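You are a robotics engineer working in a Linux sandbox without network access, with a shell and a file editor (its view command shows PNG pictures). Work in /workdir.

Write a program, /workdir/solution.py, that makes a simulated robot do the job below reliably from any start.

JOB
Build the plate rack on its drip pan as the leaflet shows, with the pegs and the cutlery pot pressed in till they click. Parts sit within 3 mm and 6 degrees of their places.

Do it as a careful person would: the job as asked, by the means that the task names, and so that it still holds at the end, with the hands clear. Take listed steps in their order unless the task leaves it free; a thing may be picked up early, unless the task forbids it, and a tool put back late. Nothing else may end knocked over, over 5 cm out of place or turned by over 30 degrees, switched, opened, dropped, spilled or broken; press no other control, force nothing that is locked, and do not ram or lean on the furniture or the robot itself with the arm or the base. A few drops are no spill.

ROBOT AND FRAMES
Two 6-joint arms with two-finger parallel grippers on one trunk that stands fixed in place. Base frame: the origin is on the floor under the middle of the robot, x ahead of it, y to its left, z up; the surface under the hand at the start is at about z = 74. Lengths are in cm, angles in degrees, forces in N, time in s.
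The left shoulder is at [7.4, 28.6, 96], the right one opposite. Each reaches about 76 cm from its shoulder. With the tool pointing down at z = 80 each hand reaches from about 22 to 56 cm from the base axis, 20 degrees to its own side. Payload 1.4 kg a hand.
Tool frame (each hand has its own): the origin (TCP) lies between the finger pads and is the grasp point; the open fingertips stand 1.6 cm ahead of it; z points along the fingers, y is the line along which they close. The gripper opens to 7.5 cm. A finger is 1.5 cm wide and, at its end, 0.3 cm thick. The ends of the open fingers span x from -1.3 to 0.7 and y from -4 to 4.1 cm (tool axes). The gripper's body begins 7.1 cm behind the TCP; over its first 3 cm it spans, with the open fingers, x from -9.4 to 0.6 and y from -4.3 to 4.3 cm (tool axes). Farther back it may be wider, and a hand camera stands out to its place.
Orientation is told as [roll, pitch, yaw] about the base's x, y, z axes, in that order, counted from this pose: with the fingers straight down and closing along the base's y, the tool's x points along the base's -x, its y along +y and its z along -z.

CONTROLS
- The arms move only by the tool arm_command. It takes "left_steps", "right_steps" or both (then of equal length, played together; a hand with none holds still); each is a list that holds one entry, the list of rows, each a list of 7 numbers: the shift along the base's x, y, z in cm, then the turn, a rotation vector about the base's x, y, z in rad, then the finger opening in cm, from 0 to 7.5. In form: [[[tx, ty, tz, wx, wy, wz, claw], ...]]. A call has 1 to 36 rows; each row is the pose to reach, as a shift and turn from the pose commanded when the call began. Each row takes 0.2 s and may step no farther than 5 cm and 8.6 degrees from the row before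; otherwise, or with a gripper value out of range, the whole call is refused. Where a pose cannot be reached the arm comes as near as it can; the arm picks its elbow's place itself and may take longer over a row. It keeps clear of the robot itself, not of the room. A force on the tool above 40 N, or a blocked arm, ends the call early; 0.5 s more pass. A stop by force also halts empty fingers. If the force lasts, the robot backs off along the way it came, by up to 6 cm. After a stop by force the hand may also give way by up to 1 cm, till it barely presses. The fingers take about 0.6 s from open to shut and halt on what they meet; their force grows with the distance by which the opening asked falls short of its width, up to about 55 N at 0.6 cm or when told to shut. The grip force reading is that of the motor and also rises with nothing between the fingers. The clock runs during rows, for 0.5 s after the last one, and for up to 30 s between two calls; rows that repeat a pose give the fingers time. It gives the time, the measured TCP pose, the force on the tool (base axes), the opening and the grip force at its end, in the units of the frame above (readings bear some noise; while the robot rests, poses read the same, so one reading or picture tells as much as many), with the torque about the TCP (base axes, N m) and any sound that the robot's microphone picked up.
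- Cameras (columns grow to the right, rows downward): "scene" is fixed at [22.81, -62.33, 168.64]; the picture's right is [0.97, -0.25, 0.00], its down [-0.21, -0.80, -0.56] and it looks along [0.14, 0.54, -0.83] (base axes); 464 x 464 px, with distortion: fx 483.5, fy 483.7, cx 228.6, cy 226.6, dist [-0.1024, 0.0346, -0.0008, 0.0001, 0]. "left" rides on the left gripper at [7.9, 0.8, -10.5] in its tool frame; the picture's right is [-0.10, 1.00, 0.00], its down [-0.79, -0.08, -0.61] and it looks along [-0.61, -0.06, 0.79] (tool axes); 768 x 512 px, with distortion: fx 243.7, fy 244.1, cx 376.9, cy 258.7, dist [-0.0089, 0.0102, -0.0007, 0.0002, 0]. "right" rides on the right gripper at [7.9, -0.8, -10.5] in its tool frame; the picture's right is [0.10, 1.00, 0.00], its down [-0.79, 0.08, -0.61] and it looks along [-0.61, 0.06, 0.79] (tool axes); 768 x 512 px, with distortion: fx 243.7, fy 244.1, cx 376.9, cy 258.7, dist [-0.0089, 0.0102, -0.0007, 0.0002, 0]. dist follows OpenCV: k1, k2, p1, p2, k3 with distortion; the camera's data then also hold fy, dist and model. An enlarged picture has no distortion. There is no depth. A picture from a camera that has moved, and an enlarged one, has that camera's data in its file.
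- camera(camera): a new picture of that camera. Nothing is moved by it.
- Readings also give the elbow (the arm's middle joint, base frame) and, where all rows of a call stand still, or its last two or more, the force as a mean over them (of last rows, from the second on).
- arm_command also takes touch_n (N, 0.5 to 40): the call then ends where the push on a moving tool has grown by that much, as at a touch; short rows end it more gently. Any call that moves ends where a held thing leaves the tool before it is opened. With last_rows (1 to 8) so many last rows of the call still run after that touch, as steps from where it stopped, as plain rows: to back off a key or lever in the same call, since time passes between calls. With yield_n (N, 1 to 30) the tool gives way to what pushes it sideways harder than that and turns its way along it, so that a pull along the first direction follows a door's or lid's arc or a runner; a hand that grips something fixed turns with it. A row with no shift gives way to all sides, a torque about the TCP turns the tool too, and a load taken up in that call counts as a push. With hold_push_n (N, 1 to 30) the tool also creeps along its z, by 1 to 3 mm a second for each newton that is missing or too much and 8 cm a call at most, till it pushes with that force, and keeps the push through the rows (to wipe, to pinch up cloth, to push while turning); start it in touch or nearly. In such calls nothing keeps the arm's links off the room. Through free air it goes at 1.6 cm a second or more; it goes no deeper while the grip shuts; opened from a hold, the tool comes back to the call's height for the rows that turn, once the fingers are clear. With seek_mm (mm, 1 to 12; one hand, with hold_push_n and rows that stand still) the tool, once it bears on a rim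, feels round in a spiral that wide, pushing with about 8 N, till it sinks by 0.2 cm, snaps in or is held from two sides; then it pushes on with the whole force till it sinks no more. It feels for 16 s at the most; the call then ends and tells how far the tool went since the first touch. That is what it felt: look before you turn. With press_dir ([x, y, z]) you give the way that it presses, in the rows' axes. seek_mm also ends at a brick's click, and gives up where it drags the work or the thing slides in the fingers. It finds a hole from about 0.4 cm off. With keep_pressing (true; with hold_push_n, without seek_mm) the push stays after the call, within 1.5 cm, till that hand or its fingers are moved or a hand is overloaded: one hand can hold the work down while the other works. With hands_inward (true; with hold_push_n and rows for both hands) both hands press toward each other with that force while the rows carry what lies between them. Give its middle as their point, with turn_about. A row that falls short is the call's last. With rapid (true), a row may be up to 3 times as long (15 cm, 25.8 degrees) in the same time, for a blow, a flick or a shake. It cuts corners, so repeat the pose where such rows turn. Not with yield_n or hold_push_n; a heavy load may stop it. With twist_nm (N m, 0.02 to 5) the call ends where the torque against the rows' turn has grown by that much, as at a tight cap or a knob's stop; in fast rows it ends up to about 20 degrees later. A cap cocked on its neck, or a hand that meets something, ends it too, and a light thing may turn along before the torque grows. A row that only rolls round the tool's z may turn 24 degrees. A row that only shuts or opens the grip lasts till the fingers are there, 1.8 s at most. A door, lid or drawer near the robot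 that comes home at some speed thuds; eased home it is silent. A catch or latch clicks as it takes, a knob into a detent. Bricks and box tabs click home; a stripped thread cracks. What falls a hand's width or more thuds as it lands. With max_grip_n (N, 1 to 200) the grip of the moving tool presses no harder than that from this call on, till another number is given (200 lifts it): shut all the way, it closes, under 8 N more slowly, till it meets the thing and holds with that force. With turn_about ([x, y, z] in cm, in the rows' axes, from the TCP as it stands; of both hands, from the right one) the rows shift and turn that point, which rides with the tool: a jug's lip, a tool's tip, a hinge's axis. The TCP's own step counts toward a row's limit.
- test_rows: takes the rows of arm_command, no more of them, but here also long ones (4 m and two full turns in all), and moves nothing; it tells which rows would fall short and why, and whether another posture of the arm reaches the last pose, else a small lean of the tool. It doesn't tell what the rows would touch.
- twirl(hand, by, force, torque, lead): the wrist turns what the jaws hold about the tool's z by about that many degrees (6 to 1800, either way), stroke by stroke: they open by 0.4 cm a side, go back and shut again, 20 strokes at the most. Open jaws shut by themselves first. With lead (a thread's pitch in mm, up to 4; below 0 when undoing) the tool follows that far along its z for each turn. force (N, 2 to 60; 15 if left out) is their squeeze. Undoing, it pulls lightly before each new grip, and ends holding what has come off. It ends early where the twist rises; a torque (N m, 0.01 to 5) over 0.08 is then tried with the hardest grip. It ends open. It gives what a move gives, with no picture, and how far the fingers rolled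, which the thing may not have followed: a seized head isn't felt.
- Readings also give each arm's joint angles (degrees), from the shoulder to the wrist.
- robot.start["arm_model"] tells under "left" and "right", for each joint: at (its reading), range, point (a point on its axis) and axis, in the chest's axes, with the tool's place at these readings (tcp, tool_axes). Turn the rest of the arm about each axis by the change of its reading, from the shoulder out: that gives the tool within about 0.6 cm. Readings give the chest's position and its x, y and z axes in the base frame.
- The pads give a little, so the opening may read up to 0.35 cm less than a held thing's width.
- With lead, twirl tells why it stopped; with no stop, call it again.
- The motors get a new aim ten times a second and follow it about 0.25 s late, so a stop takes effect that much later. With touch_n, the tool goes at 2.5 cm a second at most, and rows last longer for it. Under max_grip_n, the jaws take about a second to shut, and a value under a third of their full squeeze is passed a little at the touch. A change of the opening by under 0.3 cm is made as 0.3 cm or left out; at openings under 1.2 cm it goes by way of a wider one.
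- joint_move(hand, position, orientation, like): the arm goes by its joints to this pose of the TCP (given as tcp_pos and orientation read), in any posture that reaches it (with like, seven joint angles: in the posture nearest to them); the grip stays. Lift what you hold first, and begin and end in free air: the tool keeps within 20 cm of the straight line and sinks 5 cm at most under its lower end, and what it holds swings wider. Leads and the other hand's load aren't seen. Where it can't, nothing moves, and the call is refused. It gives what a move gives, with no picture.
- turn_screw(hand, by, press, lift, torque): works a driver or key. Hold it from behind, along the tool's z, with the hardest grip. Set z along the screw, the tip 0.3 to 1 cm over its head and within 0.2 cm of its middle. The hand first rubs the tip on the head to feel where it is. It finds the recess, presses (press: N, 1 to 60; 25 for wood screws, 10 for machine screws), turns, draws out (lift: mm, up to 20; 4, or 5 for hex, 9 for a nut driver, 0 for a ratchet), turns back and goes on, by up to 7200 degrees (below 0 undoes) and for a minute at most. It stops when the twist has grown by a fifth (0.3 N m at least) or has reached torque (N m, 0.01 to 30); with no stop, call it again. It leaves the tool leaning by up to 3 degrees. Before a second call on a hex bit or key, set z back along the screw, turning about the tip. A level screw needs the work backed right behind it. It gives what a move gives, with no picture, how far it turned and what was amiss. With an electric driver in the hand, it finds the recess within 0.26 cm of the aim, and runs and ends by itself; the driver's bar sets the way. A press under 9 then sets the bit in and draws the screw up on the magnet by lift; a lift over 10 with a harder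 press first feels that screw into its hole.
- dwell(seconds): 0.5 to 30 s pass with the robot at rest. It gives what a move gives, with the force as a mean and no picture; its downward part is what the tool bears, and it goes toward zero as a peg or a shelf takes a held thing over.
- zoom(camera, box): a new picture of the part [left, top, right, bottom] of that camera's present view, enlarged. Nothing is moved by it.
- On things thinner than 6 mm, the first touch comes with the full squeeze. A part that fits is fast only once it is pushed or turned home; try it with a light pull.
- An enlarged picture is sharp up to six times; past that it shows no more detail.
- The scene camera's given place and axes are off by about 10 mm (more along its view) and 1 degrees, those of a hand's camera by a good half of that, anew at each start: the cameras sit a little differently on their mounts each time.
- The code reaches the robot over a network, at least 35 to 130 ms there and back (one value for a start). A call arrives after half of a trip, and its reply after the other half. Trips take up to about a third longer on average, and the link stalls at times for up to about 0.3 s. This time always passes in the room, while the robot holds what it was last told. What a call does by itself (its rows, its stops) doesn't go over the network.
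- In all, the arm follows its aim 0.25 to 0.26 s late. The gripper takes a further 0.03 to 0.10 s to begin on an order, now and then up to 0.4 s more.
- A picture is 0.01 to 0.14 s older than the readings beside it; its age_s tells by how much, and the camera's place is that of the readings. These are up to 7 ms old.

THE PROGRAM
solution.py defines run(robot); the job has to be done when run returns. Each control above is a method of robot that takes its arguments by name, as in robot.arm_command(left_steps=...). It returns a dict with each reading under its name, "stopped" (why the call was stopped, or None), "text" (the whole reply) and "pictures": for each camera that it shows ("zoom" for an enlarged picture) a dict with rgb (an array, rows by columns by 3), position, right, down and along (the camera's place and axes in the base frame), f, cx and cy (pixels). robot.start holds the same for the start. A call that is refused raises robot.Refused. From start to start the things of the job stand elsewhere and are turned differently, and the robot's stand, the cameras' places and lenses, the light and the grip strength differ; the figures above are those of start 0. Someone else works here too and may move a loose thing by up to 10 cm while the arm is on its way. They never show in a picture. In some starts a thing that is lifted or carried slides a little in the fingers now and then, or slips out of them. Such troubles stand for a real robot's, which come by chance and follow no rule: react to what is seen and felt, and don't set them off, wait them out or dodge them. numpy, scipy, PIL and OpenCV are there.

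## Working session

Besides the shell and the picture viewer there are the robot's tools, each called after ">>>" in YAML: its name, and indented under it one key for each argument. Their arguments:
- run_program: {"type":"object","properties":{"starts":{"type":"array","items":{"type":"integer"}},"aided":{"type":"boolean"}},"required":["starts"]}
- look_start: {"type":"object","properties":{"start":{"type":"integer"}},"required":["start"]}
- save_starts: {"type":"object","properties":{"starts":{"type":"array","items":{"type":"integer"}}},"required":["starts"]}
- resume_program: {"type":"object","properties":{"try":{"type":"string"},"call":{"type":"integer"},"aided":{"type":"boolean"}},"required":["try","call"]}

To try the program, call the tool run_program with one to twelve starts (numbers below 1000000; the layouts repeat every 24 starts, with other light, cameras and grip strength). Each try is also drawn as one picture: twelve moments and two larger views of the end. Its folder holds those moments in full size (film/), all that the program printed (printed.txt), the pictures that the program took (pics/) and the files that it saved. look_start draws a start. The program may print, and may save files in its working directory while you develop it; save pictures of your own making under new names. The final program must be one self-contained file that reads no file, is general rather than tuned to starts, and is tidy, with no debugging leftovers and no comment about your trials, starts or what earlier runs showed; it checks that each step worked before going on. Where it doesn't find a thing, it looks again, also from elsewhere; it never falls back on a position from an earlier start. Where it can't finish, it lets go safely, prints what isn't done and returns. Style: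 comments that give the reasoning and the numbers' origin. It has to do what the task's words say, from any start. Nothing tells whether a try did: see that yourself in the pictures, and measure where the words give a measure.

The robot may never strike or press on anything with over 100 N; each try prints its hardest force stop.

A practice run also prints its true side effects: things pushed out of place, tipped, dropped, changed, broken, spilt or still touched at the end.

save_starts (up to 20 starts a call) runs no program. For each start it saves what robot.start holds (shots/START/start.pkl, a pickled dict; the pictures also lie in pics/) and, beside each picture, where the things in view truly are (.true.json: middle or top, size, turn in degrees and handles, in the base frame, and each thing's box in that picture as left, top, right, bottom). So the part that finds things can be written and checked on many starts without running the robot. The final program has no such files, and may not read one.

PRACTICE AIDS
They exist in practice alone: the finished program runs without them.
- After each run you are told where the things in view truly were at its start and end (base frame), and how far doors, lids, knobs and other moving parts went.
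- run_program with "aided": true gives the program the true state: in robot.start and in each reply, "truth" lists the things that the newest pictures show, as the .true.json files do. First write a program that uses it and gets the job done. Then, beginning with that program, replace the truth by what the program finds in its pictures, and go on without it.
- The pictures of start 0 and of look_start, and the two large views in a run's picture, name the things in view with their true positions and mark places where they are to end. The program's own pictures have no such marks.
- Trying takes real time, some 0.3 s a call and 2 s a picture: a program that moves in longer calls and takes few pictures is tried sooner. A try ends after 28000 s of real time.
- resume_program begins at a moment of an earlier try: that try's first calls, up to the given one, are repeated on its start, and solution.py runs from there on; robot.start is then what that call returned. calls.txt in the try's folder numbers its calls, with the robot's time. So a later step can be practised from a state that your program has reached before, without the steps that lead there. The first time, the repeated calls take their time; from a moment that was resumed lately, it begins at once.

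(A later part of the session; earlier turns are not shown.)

>>> run_program:
  starts: [72,73,74,75,76,77,78,79,80,81,82,83]
  aided: true

```text
start 72: the program ran to its end; ended at 1360 s after 688 calls; force stops 0; side effects: none; picture: runs/024_start72/film.png
truly, at the start (base frame, cm): drip pan middle [32.4, 5.2, 74.7], turned 178.0 degrees; rack foot middle [31.0, 22.2, 76.6], turned -90.0 degrees; rack foot middle [31.0, 27.4, 76.6], turned -90.0 degrees; plain rail middle [35.0, 32.8, 75.7], turned 0.0 degrees; plain rail middle [35.0, 38.4, 75.7], turned 0.0 degrees; green rail middle [36.8, 51.5, 75.4], turned -152.0 degrees; long peg middle [47.5, -22.0, 80.7], turned -90.0 degrees; long peg middle [47.5, -28.0, 80.7], turned -90.0 degrees; long peg middle [47.5, -34.0, 80.7], turned -90.0 degrees; long peg middle [47.5, -40.0, 80.7], turned -90.0 degrees; long peg middle [41.3, -22.0, 80.7], turned -90.0 degrees; long peg middle [41.3, -28.0, 80.7], turned -90.0 degrees; long peg middle [41.3, -34.0, 80.7], turned -90.0 degrees; long peg middle [41.3, -40.0, 80.7], turned -90.0 degrees; short peg middle [35.0, -22.0, 78.7], turned -90.0 degrees; short peg middle [35.0, -28.0, 78.7], turned -90.0 degrees
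truly, at the end (base frame, cm): drip pan middle [32.4, 5.2, 74.7], turned 178.0 degrees; rack foot middle [44.4, 5.0, 76.2], turned 178.0 degrees; rack foot middle [20.4, 5.6, 76.2], turned -1.0 degrees; plain rail middle [32.6, 12.1, 77.5], turned -1.0 degrees; plain rail middle [32.4, 5.3, 77.5], turned -2.0 degrees; green rail middle [32.2, -1.5, 77.5], turned -2.0 degrees; long peg middle [47.6, -22.1, 80.7], turned -90.0 degrees; long peg middle [35.1, 12.0, 83.0], turned -31.0 degrees; long peg middle [47.6, -34.0, 80.7], turned -90.0 degrees; long peg middle [47.5, -40.0, 80.7], turned -90.0 degrees; long peg middle [40.1, 11.9, 83.0], turned -52.0 degrees; long peg middle [30.1, 12.2, 83.0], turned -31.0 degrees; long peg middle [25.1, 12.3, 83.0], turned -11.0 degrees; long peg middle [42.8, -25.4, 76.2], turned -128.0 degrees; short peg middle [35.1, -22.0, 78.7], turned -90.0 degrees; short peg middle [35.1, -28.0, 78.7], turned -90.0 degrees
left foot: the right arm stopped: stopped in row 6 (right hand): the held thing left the tool; the commanded pose is now the measured one
right foot: no hand can bring a foot to its place
front rail: the left arm stopped: forced drop in row 1
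long peg in hole 4 of the middle rail: the right arm stopped: stopped in row 6 (right hand): the held thing left the tool; the commanded pose is now the measured one
long peg in hole 4 of the middle rail: the long peg did not show where expected
long peg in hole 4 of the middle rail: the long peg did not show where expected
long peg in hole 4 of the middle rail: the long peg did not show where expected
long peg in hole 4 of the middle rail: the long peg did not show where expected
long peg in hole 4 of the middle rail: the long peg did not show where expected
long peg in hole 4 of the middle rail: the long peg did not show where expected
Not done: long peg in hole 4 of the middle rail, long peg in hole 3 of the middle rail, long peg in hole 2 of the middle rail, long peg in hole 1 of the middle rail, short peg in hole 3 of the front rail, short peg in hole 2 of the front rail, short peg in hole 1 of the front rail, pot in hole 4 of the front rail
end 688 calls 1360 s 56 min

start 73: the program ran to its end; ended at 1438 s after 847 calls; force stops 0; side effects: none; picture: runs/024_start73/film.png
truly, at the start (base frame, cm): drip pan middle [36.7, 11.6, 74.7], turned -90.0 degrees; rack foot middle [38.1, 32.8, 76.6], turned -89.0 degrees; rack foot middle [38.0, 38.0, 76.6], turned -89.0 degrees; plain rail middle [41.8, 43.5, 75.7], turned 1.0 degrees; plain rail middle [41.7, 49.1, 75.7], turned 1.0 degrees; green rail middle [43.5, 59.8, 75.4], turned 16.0 degrees; long peg middle [53.5, -10.2, 80.7], turned -89.0 degrees; long peg middle [53.7, -16.2, 80.7], turned -89.0 degrees; long peg middle [53.8, -22.2, 80.7], turned -89.0 degrees; long peg middle [53.9, -28.2, 80.7], turned -89.0 degrees; long peg middle [47.3, -10.4, 80.7], turned -89.0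 degrees; long peg middle [47.5, -16.4, 80.7], turned -89.0 degrees; long peg middle [47.6, -22.4, 80.7], turned -89.0 degrees; long peg middle [47.7, -28.3, 80.7], turned -89.0 degrees; short peg middle [41.0, -10.5, 78.7], turned -89.0 degrees; short peg middle [41.2, -16.5, 78.7], turned -89.0 degrees
truly, at the end (base frame, cm): drip pan middle [36.7, 11.6, 74.7], turned -90.0 degrees; rack foot middle [36.7, 23.7, 76.2], turned -90.0 degrees; rack foot middle [36.7, -0.4, 76.2], turned -90.0 degrees; plain rail middle [36.6, 11.6, 77.5], turned -90.0 degrees; plain rail middle [43.5, 11.6, 77.5], turned -90.0 degrees; green rail middle [29.9, 11.7, 77.5], turned -90.0 degrees; long peg middle [36.6, 19.1, 83.1], turned -48.0 degrees; long peg middle [36.7, 14.1, 83.0], turned -51.0 degrees; long peg middle [36.6, 4.1, 83.0], turned -71.0 degrees; long peg middle [43.5, 14.1, 83.0], turned -39.0 degrees; long peg middle [43.5, 19.1, 83.0], turned -61.0 degrees; long peg middle [36.6, 9.1, 83.0], turned -51.0 degrees; long peg middle [43.4, 4.1, 83.0], turned -60.0 degrees; long peg middle [43.4, 9.1, 83.0], turned -51.0 degrees; short peg middle [29.9, 9.2, 81.0], turned -59.0 degrees; short peg middle [29.9, 19.2, 81.0], turned -146.0 degrees
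left foot: the left foot is not seated
back rail: the left arm stopped: forced drop in row 4
short peg in hole 1 of the front rail: the right arm stopped: forced drop in row 6
The rack is built.
end 847 calls 1438 s 70 min

start 74: the program ran to its end; ended at 1256 s after 764 calls; force stops 0; side effects: none; picture: runs/024_start74/film.png
truly, at the start (base frame, cm): drip pan middle [45.2, 10.6, 74.7], turned -90.0 degrees; rack foot middle [30.8, 31.1, 76.6], turned 92.0 degrees; rack foot middle [35.1, 36.4, 76.6], turned -87.0 degrees; plain rail middle [44.0, 42.1, 75.7], turned 1.0 degrees; plain rail middle [44.4, 49.5, 75.7], turned 172.0 degrees; green rail middle [37.6, 63.9, 74.9], turned -23.0 degrees; long peg middle [53.7, -14.8, 80.7], turned -94.0 degrees; long peg middle [53.3, -20.8, 80.7], turned -94.0 degrees; long peg middle [52.9, -26.8, 80.7], turned -94.0 degrees; long peg middle [52.4, -32.8, 80.7], turned -94.0 degrees; long peg middle [47.5, -14.4, 80.7], turned -94.0 degrees; long peg middle [47.1, -20.4, 80.7], turned -94.0 degrees; long peg middle [46.7, -26.4, 80.7], turned -94.0 degrees; long peg middle [46.2, -32.4, 80.7], turned -94.0 degrees; short peg middle [41.2, -14.0, 78.7], turned -94.0 degrees; short peg middle [40.8, -19.9, 78.7], turned -94.0 degrees
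truly, at the end (base frame, cm): drip pan middle [45.2, 10.7, 74.7], turned -90.0 degrees; rack foot middle [45.3, 22.7, 76.2], turned 90.0 degrees; rack foot middle [45.1, -1.3, 76.2], turned -90.0 degrees; plain rail middle [52.0, 10.6, 77.5], turned -91.0 degrees; plain rail middle [45.2, 10.7, 77.5], turned 89.0 degrees; green rail middle [38.4, 10.6, 77.5], turned -91.0 degrees; long peg middle [45.3, 18.2, 83.1], turned -58.0 degrees; long peg middle [52.0, 8.1, 83.0], turned -70.0 degrees; long peg middle [52.0, 13.1, 83.0], turned -51.0 degrees; long peg middle [51.9, 3.1, 83.0], turned -50.0 degrees; long peg middle [52.0, 18.1, 83.0], turned -57.0 degrees; long peg middle [45.2, 13.2, 83.0], turned -61.0 degrees; long peg middle [45.2, 8.2, 83.0], turned -52.0 degrees; long peg middle [45.1, 3.2, 83.0], turned -50.0 degrees; short peg middle [38.5, 18.2, 81.0], turned -62.0 degrees; short peg middle [38.4, 13.1, 81.0], turned -49.0 degrees
front rail: the left arm stopped: forced drop in row 7
pot in hole 4 of the front rail: the right arm stopped: forced drop in row 6
The rack is built.
end 764 calls 1256 s 65 min

start 75: the program ran to its end; ended at 1376 s after 812 calls; force stops 0; side effects: none; picture: runs/024_start75/film.png
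truly, at the start (base frame, cm): drip pan middle [44.7, 2.4, 74.7], turned -170.0 degrees; rack foot middle [39.2, 23.3, 76.3], turned 83.0 degrees; rack foot middle [40.4, 32.6, 76.6], turned -90.0 degrees; plain rail middle [44.4, 38.0, 75.7], turned 0.0 degrees; plain rail middle [44.4, 43.6, 75.7], turned 0.0 degrees; green rail middle [57.3, 58.1, 74.9], turned 167.0 degrees; long peg middle [57.5, -17.0, 80.7], turned -90.0 degrees; long peg middle [57.5, -23.0, 80.7], turned -90.0 degrees; long peg middle [57.5, -29.0, 80.7], turned -90.0 degrees; long peg middle [57.5, -35.0, 80.7], turned -90.0 degrees; long peg middle [51.3, -17.0, 80.7], turned -90.0 degrees; long peg middle [51.3, -23.0, 80.7], turned -90.0 degrees; long peg middle [51.3, -29.0, 80.7], turned -90.0 degrees; long peg middle [51.3, -35.0, 80.7], turned -90.0 degrees; short peg middle [45.0, -17.0, 78.7], turned -90.0 degrees; short peg middle [45.0, -23.0, 78.7], turned -90.0 degrees
truly, at the end (base frame, cm): drip pan middle [44.7, 2.4, 74.7], turned -170.0 degrees; rack foot middle [56.7, 4.4, 76.2], turned -170.0 degrees; rack foot middle [33.0, 0.3, 76.2], turned -170.0 degrees; plain rail middle [44.9, 2.3, 77.5], turned 10.0 degrees; plain rail middle [43.7, 9.1, 77.5], turned 10.0 degrees; green rail middle [46.1, -4.3, 77.5], turned 10.0 degrees; long peg middle [37.5, 1.0, 83.0], turned -61.0 degrees; long peg middle [42.4, 1.9, 83.0], turned -60.0 degrees; long peg middle [51.1, 10.4, 83.0], turned -51.0 degrees; long peg middle [52.2, 3.6, 83.0], turned -46.0 degrees; long peg middle [36.3, 7.8, 83.0], turned -51.0 degrees; long peg middle [47.3, 2.8, 83.0], turned -72.0 degrees; long peg middle [41.3, 8.7, 83.1], turned -50.0 degrees; long peg middle [46.2, 9.5, 83.0],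 turned -40.0 degrees; short peg middle [38.7, -5.6, 81.0], turned -71.0 degrees; short peg middle [43.6, -4.7, 81.0], turned -71.0 degrees
right foot: the left arm stopped: forced drop in row 7
back rail: the left arm stopped: forced drop in row 1
front rail: the left arm stopped: forced drop in row 5
front rail: the green rail did not show where expected
front rail: the green rail did not show where expected
front rail: the green rail did not show where expected
The rack is built.
end 812 calls 1376 s 67 min

start 76: the program ran to its end; ended at 1522 s after 986 calls; force stops 0; side effects: none; picture: runs/024_start76/film.png
truly, at the start (base frame, cm): drip pan middle [44.7, 15.4, 74.7], turned -85.0 degrees; rack foot middle [34.0, 36.3, 76.6], turned -89.0 degrees; rack foot middle [33.9, 41.5, 76.6], turned -89.0 degrees; plain rail middle [37.9, 46.9, 75.7], turned 1.0 degrees; plain rail middle [47.8, 70.3, 74.9], turned -2.0 degrees; green rail middle [41.2, 56.8, 75.7], turned 22.0 degrees; long peg middle [53.0, -7.4, 80.7], turned -85.0 degrees; long peg middle [53.5, -13.4, 80.7], turned -85.0 degrees; long peg middle [54.0, -19.4, 80.7], turned -85.0 degrees; long peg middle [54.5, -25.4, 80.7], turned -85.0 degrees; long peg middle [46.8, -7.9, 80.7], turned -85.0 degrees; long peg middle [47.3, -13.9, 80.7], turned -85.0 degrees; long peg middle [47.8, -19.9, 80.7], turned -85.0 degrees; long peg middle [48.3, -25.9, 80.7], turned -85.0 degrees; short peg middle [40.5, -8.4, 78.7], turned -85.0 degrees; short peg middle [41.0, -14.4, 78.7], turned -85.0 degrees
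truly, at the end (base frame, cm): drip pan middle [44.7, 15.4, 74.7], turned -85.0 degrees; rack foot middle [43.8, 27.5, 76.2], turned -85.0 degrees; rack foot middle [45.8, 3.5, 76.2], turned -85.0 degrees; plain rail middle [51.5, 16.0, 77.5], turned -85.0 degrees; plain rail middle [44.8, 15.5, 77.5], turned -85.0 degrees; green rail middle [38.1, 15.0, 77.5], turned -85.0 degrees; long peg middle [51.3, 18.5, 83.1], turned -51.0 degrees; long peg middle [44.1, 22.9, 83.1], turned -48.0 degrees; long peg middle [44.6, 17.9, 83.0], turned -46.0 degrees; long peg middle [52.2, 8.5, 83.0], turned -55.0 degrees; long peg middle [50.9, 23.5, 83.0], turned -44.0 degrees; long peg middle [51.8, 13.5, 83.0], turned -72.0 degrees; long peg middle [45.4, 8.0, 83.0], turned -9.0 degrees; long peg middle [45.0, 13.0, 83.0], turned -45.0 degrees; short peg middle [37.4, 22.4, 81.0], turned -47.0 degrees; short peg middle [37.9, 17.5, 81.0], turned -57.0 degrees
left foot: the foot did not show where expected
back rail: the left arm stopped: forced drop in row 7
long peg in hole 3 of the back rail: the left arm stopped: forced drop in row 3
long peg in hole 3 of the back rail: the long peg did not show where expected
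long peg in hole 4 of the middle rail: the right arm stopped: forced drop in row 1
long peg in hole 4 of the middle rail: no hand can bring a long peg to its place
long peg in hole 4 of the middle rail: the long peg lies otherwise than it seemed
The rack is built.
end 986 calls 1522 s 73 min

start 77: the program did not end by itself; ended at 319 s after 228 calls; force stops 0; side effects: none; picture: runs/024_start77/film.png
truly, at the start (base frame, cm): drip pan middle [36.5, 6.0, 74.7], turned -90.0 degrees; rack foot middle [19.0, 9.9, 75.8], turned 162.0 degrees; rack foot middle [29.1, 32.3, 76.6], turned -91.0 degrees; plain rail middle [33.2, 37.6, 75.7], turned -1.0 degrees; plain rail middle [33.3, 43.2, 75.7], turned -1.0 degrees; green rail middle [33.4, 48.8, 75.7], turned -1.0 degrees; long peg middle [47.3, -16.4, 80.7], turned -90.0 degrees; long peg middle [47.3, -22.4, 80.7], turned -90.0 degrees; long peg middle [47.3, -28.4, 80.7], turned -90.0 degrees; long peg middle [47.4, -34.4, 80.7], turned -90.0 degrees; long peg middle [41.1, -16.4, 80.7], turned -90.0 degrees; long peg middle [41.1, -22.4, 80.7], turned -90.0 degrees; long peg middle [41.1, -28.4, 80.7], turned -90.0 degrees; long peg middle [41.2, -34.4, 80.7], turned -90.0 degrees; short peg middle [34.8, -16.5, 78.7], turned -90.0 degrees; short peg middle [34.8, -22.5, 78.7], turned -90.0 degrees
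truly, at the end (base frame, cm): drip pan middle [36.5, 6.0, 74.7], turned -90.0 degrees; rack foot middle [36.5, -5.9, 76.2], turned 90.0 degrees; rack foot middle [36.6, 18.1, 76.2], turned -90.0 degrees; plain rail middle [43.4, 6.1, 77.5], turned -90.0 degrees; plain rail middle [36.5, 6.1, 77.5], turned -90.0 degrees; green rail middle [29.8, 6.0, 77.5], turned -90.0 degrees; long peg middle [47.3, -16.4, 80.7], turned -90.0 degrees; long peg middle [47.3, -22.4, 80.7], turned -90.0 degrees; long peg middle [47.3, -28.4, 80.7], turned -90.0 degrees; long peg middle [47.4, -34.4, 80.7], turned -90.0 degrees; long peg middle [41.1, -16.4, 80.7], turned -90.0 degrees; long peg middle [41.1, -22.4, 80.7], turned -90.0 degrees; long peg middle [41.1, -28.4, 80.7], turned -90.0 degrees; long peg middle [41.2, -34.4, 80.7], turned -90.0 degrees; short peg middle [34.8, -16.5, 78.7], turned -90.0 degrees; short peg middle [34.8, -22.5, 78.7], turned -90.0 degrees
back rail: the left arm stopped: forced drop in row 8

start 78: the program did not end by itself; ended at 947 s after 596 calls; force stops 0; side effects: rack peg is still touched; picture: runs/024_start78/film.png
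truly, at the start (base frame, cm): drip pan middle [49.1, 6.5, 74.7], turned -98.0 degrees; rack foot middle [46.0, 27.2, 76.6], turned -90.0 degrees; rack foot middle [46.0, 32.4, 76.6], turned -90.0 degrees; plain rail middle [50.0, 37.8, 75.7], turned 0.0 degrees; plain rail middle [50.0, 43.4, 75.7], turned 0.0 degrees; green rail middle [49.7, 54.5, 74.9], turned 179.0 degrees; long peg middle [63.7, -16.9, 80.7], turned -88.0 degrees; long peg middle [63.9, -22.9, 80.7], turned -88.0 degrees; long peg middle [64.1, -28.9, 80.7], turned -88.0 degrees; long peg middle [64.3, -34.9, 80.7], turned -88.0 degrees; long peg middle [57.5, -17.1, 80.7], turned -88.0 degrees; long peg middle [57.7, -23.1, 80.7], turned -88.0 degrees; long peg middle [57.9, -29.1, 80.7], turned -88.0 degrees; long peg middle [58.1, -35.1, 80.7], turned -88.0 degrees; short peg middle [51.2, -17.3, 78.7], turned -88.0 degrees; short peg middle [51.4, -23.3, 78.7], turned -88.0 degrees
truly, at the end (base frame, cm): drip pan middle [49.1, 6.5, 74.7], turned -98.0 degrees; rack foot middle [47.4, -5.4, 76.2], turned -99.0 degrees; rack foot middle [50.9, 18.3, 76.2], turned -99.0 degrees; plain rail middle [55.9, 5.4, 77.5], turned -98.0 degrees; plain rail middle [49.1, 6.4, 77.5], turned 82.0 degrees; green rail middle [42.5, 7.4, 77.5], turned -98.0 degrees; long peg middle [63.7, -16.9, 80.7], turned -88.0 degrees; long peg middle [49.5, 8.9, 83.0], turned -59.0 degrees; long peg middle [50.2, 13.8, 83.0], turned -48.0 degrees; long peg middle [58.4, -13.8, 78.7], turned 21.0 degrees; long peg middle [55.5, 2.9, 83.0], turned -69.0 degrees; long peg middle [56.9, 12.8, 83.1], turned -48.0 degrees; long peg middle [54.8, -2.0, 83.0], turned -47.0 degrees; short peg middle [51.2, -17.3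, 78.7], turned -88.0 degrees; short peg middle [51.4, -23.3, 78.7], turned -88.0 degrees; short peg middle [51.6, -29.3, 78.7], turned -88.0 degrees
middle rail: the left arm stopped: forced drop in row 7
long peg in hole 3 of the middle rail: the right arm stopped: forced drop in row 5
long peg in hole 3 of the middle rail: the long peg did not show where expected
long peg in hole 3 of the middle rail: the long peg lies otherwise than it seemed

start 79: the program ran to its end; ended at 2218 s after 1284 calls; force stops 0; side effects: none; picture: runs/024_start79/film.png
truly, at the start (base frame, cm): drip pan middle [49.8, 4.6, 74.7], turned -7.0 degrees; rack foot middle [42.5, 22.8, 76.2], turned -85.0 degrees; rack foot middle [47.2, 56.4, 75.8], turned 70.0 degrees; plain rail middle [55.7, 36.4, 75.7], turned 174.0 degrees; plain rail middle [50.0, 43.4, 75.7], turned 0.0 degrees; green rail middle [50.0, 49.0, 75.7], turned 0.0 degrees; long peg middle [64.0, -18.6, 80.7], turned -91.0 degrees; long peg middle [64.0, -24.6, 80.7], turned -91.0 degrees; long peg middle [63.9, -30.6, 80.7], turned -91.0 degrees; long peg middle [63.8, -36.6, 80.7], turned -91.0 degrees; long peg middle [57.8, -18.6, 80.7], turned -91.0 degrees; long peg middle [57.8, -24.6, 80.7], turned -91.0 degrees; long peg middle [57.7, -30.6, 80.7], turned -91.0 degrees; long peg middle [57.6, -36.6, 80.7], turned -91.0 degrees; short peg middle [51.5, -18.5, 78.7], turned -91.0 degrees; short peg middle [51.5, -24.5, 78.7], turned -91.0 degrees
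truly, at the end (base frame, cm): drip pan middle [49.8, 4.6, 74.7], turned -7.0 degrees; rack foot middle [61.8, 3.2, 76.2], turned -7.0 degrees; rack foot middle [38.0, 6.1, 76.2], turned -7.0 degrees; plain rail middle [50.8, 11.3, 77.5], turned 173.0 degrees; plain rail middle [49.9, 4.6, 77.5], turned -7.0 degrees; green rail middle [49.1, -2.1, 77.5], turned -7.0 degrees; long peg middle [47.5, 4.9, 83.0], turned -58.0 degrees; long peg middle [42.5, 5.5, 83.0], turned 168.0 degrees; long peg middle [57.4, 3.7, 83.0], turned -57.0 degrees; long peg middle [52.4, 4.3, 83.0], turned -16.0 degrees; long peg middle [53.2, 11.0, 83.0], turned -58.0 degrees; long peg middle [48.3, 11.7, 83.0], turned -59.0 degrees; long peg middle [58.2, 10.4, 83.0], turned -47.0 degrees; long peg middle [43.3, 12.3, 83.0], turned -26.0 degrees; short peg middle [41.7, -1.1, 81.1], turned -77.0 degrees; short peg middle [46.7, -1.8, 81.0], turned -67.0 degrees
left foot: the left arm stopped: stopped in row 4 (left hand): the held thing left the tool; the commanded pose is now the measured one
back rail: the back rail does not go in
back rail: the plain rail and the pan did not show where expected
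back rail: the pan did not show where expected
back rail: the pan did not show where expected
back rail: the left arm stopped: forced drop in row 6
middle rail: the plain rail lies otherwise than it seemed
front rail: the left arm stopped: stopped in row 4 (left hand): the held thing left the tool; the commanded pose is now the measured one
long peg in hole 3 of the middle rail: the right arm stopped: forced drop in row 2
long peg in hole 1 of the middle rail: the long peg lies otherwise than it seemed
long peg in hole 1 of the middle rail: the long peg did not show where expected
long peg in hole 1 of the middle rail: no hand can bring a long peg to its place
long peg in hole 1 of the middle rail: the long peg did not show where expected
long peg in hole 1 of the middle rail: no hand can bring a long peg to its place
pot in hole 4 of the front rail: the right arm stopped: forced drop in row 6
^^^^^^^^^^^^^^^^^^^^^^^^^^^^^^^^^^^^^
  File "solution.py", line 2214, in insist
    self.recover(self.trouble, put_back=count % 3 == 0)
    ~~~~~~~~~~~~^^^^^^^^^^^^^^^^^^^^^^^^^^^^^^^^^^^^^^^
  File "solution.py", line 2378, in recover2
    if tap.troubles > OPT.get('troubles', 99) or time.time() > T0 + 60 * OPT.get('minutes', 999): raise KeyboardInterrupt
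                                                                                                  ^^^^^^^^^^^^^^^^^^^^^^^
KeyboardInterrupt

end 1284 calls 2212 s 91 min

start 80: the program did not end by itself; ended at 460 s after 321 calls; force stops 0; side effects: none; picture: runs/024_start80/film.png
truly, at the start (base frame, cm): drip pan middle [50.5, 11.5, 74.7], turned -90.0 degrees; rack foot middle [45.4, 32.3, 76.6], turned -90.0 degrees; rack foot middle [45.4, 37.5, 76.6], turned -90.0 degrees; plain rail middle [49.4, 42.9, 75.7], turned 0.0 degrees; plain rail middle [49.4, 48.5, 75.7], turned 0.0 degrees; green rail middle [49.4, 54.1, 75.7], turned 0.0 degrees; long peg middle [63.4, -12.2, 80.7], turned -91.0 degrees; long peg middle [63.4, -18.2, 80.7], turned -91.0 degrees; long peg middle [63.3, -24.2, 80.7], turned -91.0 degrees; long peg middle [63.2, -30.2, 80.7], turned -91.0 degrees; long peg middle [57.2, -12.1, 80.7], turned -91.0 degrees; long peg middle [57.2, -18.1, 80.7], turned -91.0 degrees; long peg middle [57.1, -24.1, 80.7], turned -91.0 degrees; long peg middle [57.0, -30.1, 80.7], turned -91.0 degrees; short peg middle [50.9, -12.0, 78.7], turned -91.0 degrees; short peg middle [50.9, -18.0, 78.7], turned -91.0 degrees
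truly, at the end (base frame, cm): drip pan middle [50.5, 11.5, 74.7], turned -90.0 degrees; rack foot middle [50.4, 23.5, 76.2], turned -90.0 degrees; rack foot middle [50.6, -0.5, 76.2], turned -90.0 degrees; plain rail middle [57.3, 11.6, 77.5], turned -90.0 degrees; plain rail middle [50.5, 11.5, 77.5], turned -90.0 degrees; green rail middle [43.7, 11.5, 77.5], turned -90.0 degrees; long peg middle [63.4, -12.2, 80.7], turned -91.0 degrees; long peg middle [63.4, -18.2, 80.7], turned -91.0 degrees; long peg middle [63.3, -24.2, 80.7], turned -91.0 degrees; long peg middle [57.3, 14.1, 83.0], turned -66.0 degrees; long peg middle [57.2, 19.1, 83.1], turned -58.0 degrees; long peg middle [57.2, -18.1, 80.7], turned -91.0 degrees; long peg middle [57.1, -24.1, 80.7], turned -91.0 degrees; long peg middle [56.5, -37.0, 75.2], turned 11.0 degrees; short peg middle [50.9, -12.0, 78.7], turned -91.0 degrees; short peg middle [50.9, -18.0, 78.7], turned -91.0 degrees
long peg in hole 2 of the back rail: the long peg did not show where expected
long peg in hole 3 of the back rail: the right arm stopped: forced drop in row 3

start 81: the program ran to its end; ended at 1545 s after 894 calls; force stops 0; side effects: none; picture: runs/024_start81/film.png
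truly, at the start (base frame, cm): drip pan middle [42.7, 13.4, 74.7], turned -12.0 degrees; rack foot middle [38.9, 42.1, 76.6], turned -95.0 degrees; rack foot middle [50.9, 33.0, 75.8], turned -96.0 degrees; plain rail middle [43.9, 52.2, 75.7], turned -5.0 degrees; plain rail middle [44.4, 57.8, 75.7], turned -5.0 degrees; green rail middle [50.6, 66.3, 75.4], turned 0.0 degrees; long peg middle [58.5, -9.0, 80.7], turned -92.0 degrees; long peg middle [58.3, -15.0, 80.7], turned -92.0 degrees; long peg middle [58.1, -21.0, 80.7], turned -92.0 degrees; long peg middle [57.8, -27.0, 80.7], turned -92.0 degrees; long peg middle [52.3, -8.8, 80.7], turned -92.0 degrees; long peg middle [52.1, -14.8, 80.7], turned -92.0 degrees; long peg middle [51.9, -20.8, 80.7], turned -92.0 degrees; long peg middle [51.6, -26.8, 80.7], turned -92.0 degrees; short peg middle [46.0, -8.6, 78.7], turned -92.0 degrees; short peg middle [45.8, -14.6, 78.7], turned -92.0 degrees
truly, at the end (base frame, cm): drip pan middle [42.7, 13.4, 74.7], turned -13.0 degrees; rack foot middle [31.1, 16.1, 76.2], turned 167.0 degrees; rack foot middle [54.5, 10.8, 76.2], turned 167.0 degrees; plain rail middle [44.3, 20.1, 77.5], turned -13.0 degrees; plain rail middle [42.9, 13.4, 77.5], turned -13.0 degrees; green rail middle [41.4, 6.9, 77.5], turned -13.0 degrees; long peg middle [40.4, 14.0, 83.0], turned -82.0 degrees; long peg middle [37.0, 21.7, 83.0], turned -50.0 degrees; long peg middle [46.7, 19.5, 83.0], turned -54.0 degrees; long peg middle [50.2, 11.8, 83.0], turned -43.0 degrees; long peg middle [51.6, 18.4, 83.0], turned -62.0 degrees; long peg middle [41.9, 20.6, 83.0], turned -50.0 degrees; long peg middle [45.3, 12.9, 83.0], turned -53.0 degrees; long peg middle [35.5, 15.1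, 83.0], turned -88.0 degrees; short peg middle [43.8, 6.3, 81.0], turned -73.0 degrees; short peg middle [38.9, 7.4, 81.0], turned -62.0 degrees
left foot: the foot did not show where expected
middle rail: the left arm stopped: forced drop in row 2
front rail: the left arm stopped: forced drop in row 1
front rail: no hand can bring a green rail to its place
front rail: no hand can bring a green rail to its place
long peg in hole 2 of the middle rail: the right arm stopped: forced drop in row 7
The rack is built.
end 894 calls 1545 s 70 min

start 82: the program ran to its end; ended at 1228 s after 907 calls; force stops 0; side effects: none; picture: runs/024_start82/film.png
truly, at the start (base frame, cm): drip pan middle [41.3, -4.3, 74.7], turned -93.0 degrees; rack foot middle [37.4, 17.7, 76.6], turned -87.0 degrees; rack foot middle [37.2, 22.9, 76.6], turned -87.0 degrees; plain rail middle [41.0, 28.5, 75.7], turned 3.0 degrees; plain rail middle [40.7, 34.1, 75.7], turned 3.0 degrees; green rail middle [43.6, 47.3, 75.4], turned -26.0 degrees; long peg middle [53.7, -28.8, 80.7], turned -91.0 degrees; long peg middle [53.6, -34.8, 80.7], turned -91.0 degrees; long peg middle [53.5, -40.8, 80.7], turned -91.0 degrees; long peg middle [53.4, -46.8, 80.7], turned -91.0 degrees; long peg middle [47.5, -28.8, 80.7], turned -91.0 degrees; long peg middle [47.4, -34.8, 80.7], turned -91.0 degrees; long peg middle [47.3, -40.7, 80.7], turned -91.0 degrees; long peg middle [47.2, -46.7, 80.7], turned -91.0 degrees; short peg middle [41.2, -28.7, 78.7], turned -91.0 degrees; short peg middle [41.1, -34.7, 78.7], turned -91.0 degrees
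truly, at the end (base frame, cm): drip pan middle [41.3, -4.3, 74.7], turned -93.0 degrees; rack foot middle [40.7, -16.2, 76.2], turned -93.0 degrees; rack foot middle [42.0, 7.8, 76.2], turned -93.0 degrees; plain rail middle [41.3, -4.2, 77.5], turned -93.0 degrees; plain rail middle [48.2, -4.6, 77.5], turned -93.0 degrees; green rail middle [34.5, -3.8, 77.5], turned -93.0 degrees; long peg middle [41.7, 3.3, 83.0], turned -43.0 degrees; long peg middle [40.9, -11.7, 83.0], turned -52.0 degrees; long peg middle [41.4, -1.7, 83.0], turned -53.0 degrees; long peg middle [41.2, -6.7, 83.0], turned -44.0 degrees; long peg middle [48.3, -2.1, 83.0], turned -63.0 degrees; long peg middle [48.0, -7.1, 83.0], turned -141.0 degrees; long peg middle [47.8, -12.1, 83.0], turned -52.0 degrees; long peg middle [48.6, 2.9, 83.0], turned -35.0 degrees; short peg middle [34.4, -6.3, 81.0], turned -43.0 degrees; short peg middle [34.9, 3.7, 81.0], turned -23.0 degrees
left foot: the left foot does not go in
long peg in hole 3 of the back rail: the right arm stopped: forced drop in row 4
pot in hole 4 of the front rail: the right arm stopped: forced drop in row 4
The rack is built.
end 907 calls 1228 s 62 min

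start 83: the program ran to its end; ended at 1679 s after 947 calls; force stops 1, the hardest at 42 N; side effects: none; picture: runs/024_start83/film.png
truly, at the start (base frame, cm): drip pan middle [48.7, 10.0, 74.7], turned -90.0 degrees; rack foot middle [41.0, 32.2, 76.6], turned -90.0 degrees; rack foot middle [58.5, 63.0, 75.8], turned -95.0 degrees; plain rail middle [49.1, 38.1, 75.7], turned 3.0 degrees; plain rail middle [56.5, 46.7, 75.7], turned -168.0 degrees; green rail middle [45.0, 54.0, 75.7], turned 0.0 degrees; long peg middle [57.5, -12.0, 80.7], turned -90.0 degrees; long peg middle [57.5, -18.0, 80.7], turned -90.0 degrees; long peg middle [57.5, -24.0, 80.7], turned -90.0 degrees; long peg middle [57.5, -30.0, 80.7], turned -90.0 degrees; long peg middle [51.3, -12.0, 80.7], turned -90.0 degrees; long peg middle [51.3, -18.0, 80.7], turned -90.0 degrees; long peg middle [51.3, -24.0, 80.7], turned -90.0 degrees; long peg middle [51.3, -30.0, 80.7], turned -90.0 degrees; short peg middle [45.0, -12.0, 78.7], turned -90.0 degrees; short peg middle [45.0, -18.0, 78.7], turned -90.0 degrees
truly, at the end (base frame, cm): drip pan middle [48.7, 10.0, 74.7], turned -90.0 degrees; rack foot middle [48.8, -2.1, 76.2], turned -89.0 degrees; rack foot middle [48.7, 21.9, 76.2], turned -90.0 degrees; plain rail middle [55.5, 9.9, 77.5], turned -90.0 degrees; plain rail middle [48.8, 9.9, 77.5], turned 90.0 degrees; green rail middle [42.0, 9.8, 77.5], turned -90.0 degrees; long peg middle [48.8, 12.4, 83.0], turned -69.0 degrees; long peg middle [55.5, 12.4, 83.0], turned -60.0 degrees; long peg middle [48.8, 17.4, 83.0], turned -50.0 degrees; long peg middle [55.6, 7.4, 83.0], turned -50.0 degrees; long peg middle [55.5, 17.4, 83.0], turned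 -69.0 degrees; long peg middle [48.8, 7.4, 83.0], turned -60.0 degrees; long peg middle [48.8, 2.4, 83.0], turned -70.0 degrees; long peg middle [55.6, 2.4, 83.0], turned -60.0 degrees; short peg middle [42.0, 17.3, 81.0], turned -61.0 degrees; short peg middle [42.0, 7.3, 81.0], turned -71.0 degrees
left foot: the left arm stopped: stopped in row 4 (left hand): the force on the tool passed its limit at 42 N (the readings are from after the stop); the commanded pose is now the measured one
left foot: the left arm stopped: forced drop in row 4
left foot: the pan did not show where expected
right foot: the foot lies otherwise than it seemed
right foot: the left arm stopped: forced drop in row 1
right foot: the left arm stopped: stopped in row 4 (left hand): the held thing left the tool; the commanded pose is now the measured one
middle rail: the left arm stopped: forced drop in row 6
pot in hole 4 of the front rail: the right arm stopped: stopped in row 9 (right hand): the held thing left the tool; the commanded pose is now the measured one
The rack is built.
end 947 calls 1679 s 73 min
```

```bash
cd /workdir; for s in 77 78 80; do echo == $s; ls runs/024_start$s; tail -4 runs/024_start$s/log.txt | cut -c1-200; tail -5 runs/024_start$s/printed.txt; tail -2 runs/024_start$s/calls.txt | cut -c1-200; done; free -g; nproc
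```

```text
== 77
calls.pkl
calls.txt
film
film.png
log.txt
look
pics
printed.txt
snap
solution.py
   accept -> None [[0.01, -0.01, 0.02], [0.02, -0.01, 0.0]] tilt 0.0 F  
   fit -> None [[0.01, -0.01, 0.02], [0.02, -0.01, 0.0]] tilt 0.0 F  
[228] t319 fetch long peg in hole 1 of the back rail
[228] t319 choose long peg in hole 1 of the back rail
back rail: the left arm stopped: forced drop in row 8
227 319.3 s arm_command
228 319.3 s zoom
== 78
calls.pkl
calls.txt
film
film.png
log.txt
look
pics
printed.txt
snap
solution.py
  [592] steer [-0.06  0.17  0.06] -> [-0.05  0.13 -0.12] F [-2.6 -0.7  0.7] play 0.14
  [593] steer [-0.05  0.13 -0.12] -> [-0.05  0.04 -0.12] F [0.6 0.5 0.5] play 0.14
  [596] look r RK+80/81:0.16 pl+85/87:0.09 fo+81/81:0.03 pa+78/78:0.02 st+55/63:0.02 lo*+45/21:0.07
   pick -> None inhand [ 0.22 -0.05 -0.05  0.52  0.   -0.23] w 1.15 
middle rail: the left arm stopped: forced drop in row 7
long peg in hole 3 of the middle rail: the right arm stopped: forced drop in row 5
long peg in hole 3 of the middle rail: the long peg did not show where expected
long peg in hole 3 of the middle rail: the long peg lies otherwise than it seemed
595 946.4 s arm_command
596 946.5 s zoom
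== 80
calls.pkl
calls.txt
film
film.png
log.txt
look
pics
printed.txt
snap
solution.py
   survey -> ..  cpu 6
  find long peg True [ 57.6 -32.3  74.9]z[-0.14 -0.99 -0.04] yaw 74 cpu 6
[321] t460 fetch long peg in hole 3 of the back rail
[321] t460 choose long peg in hole 3 of the back rail
long peg in hole 2 of the back rail: the long peg did not show where expected
long peg in hole 3 of the back rail: the right arm stopped: forced drop in row 3
320 459.5 s arm_command
321 459.6 s zoom
               total        used        free      shared  buff/cache   available
Mem:               3           0           2           0           1           3
Swap:              0           0           0
2
```

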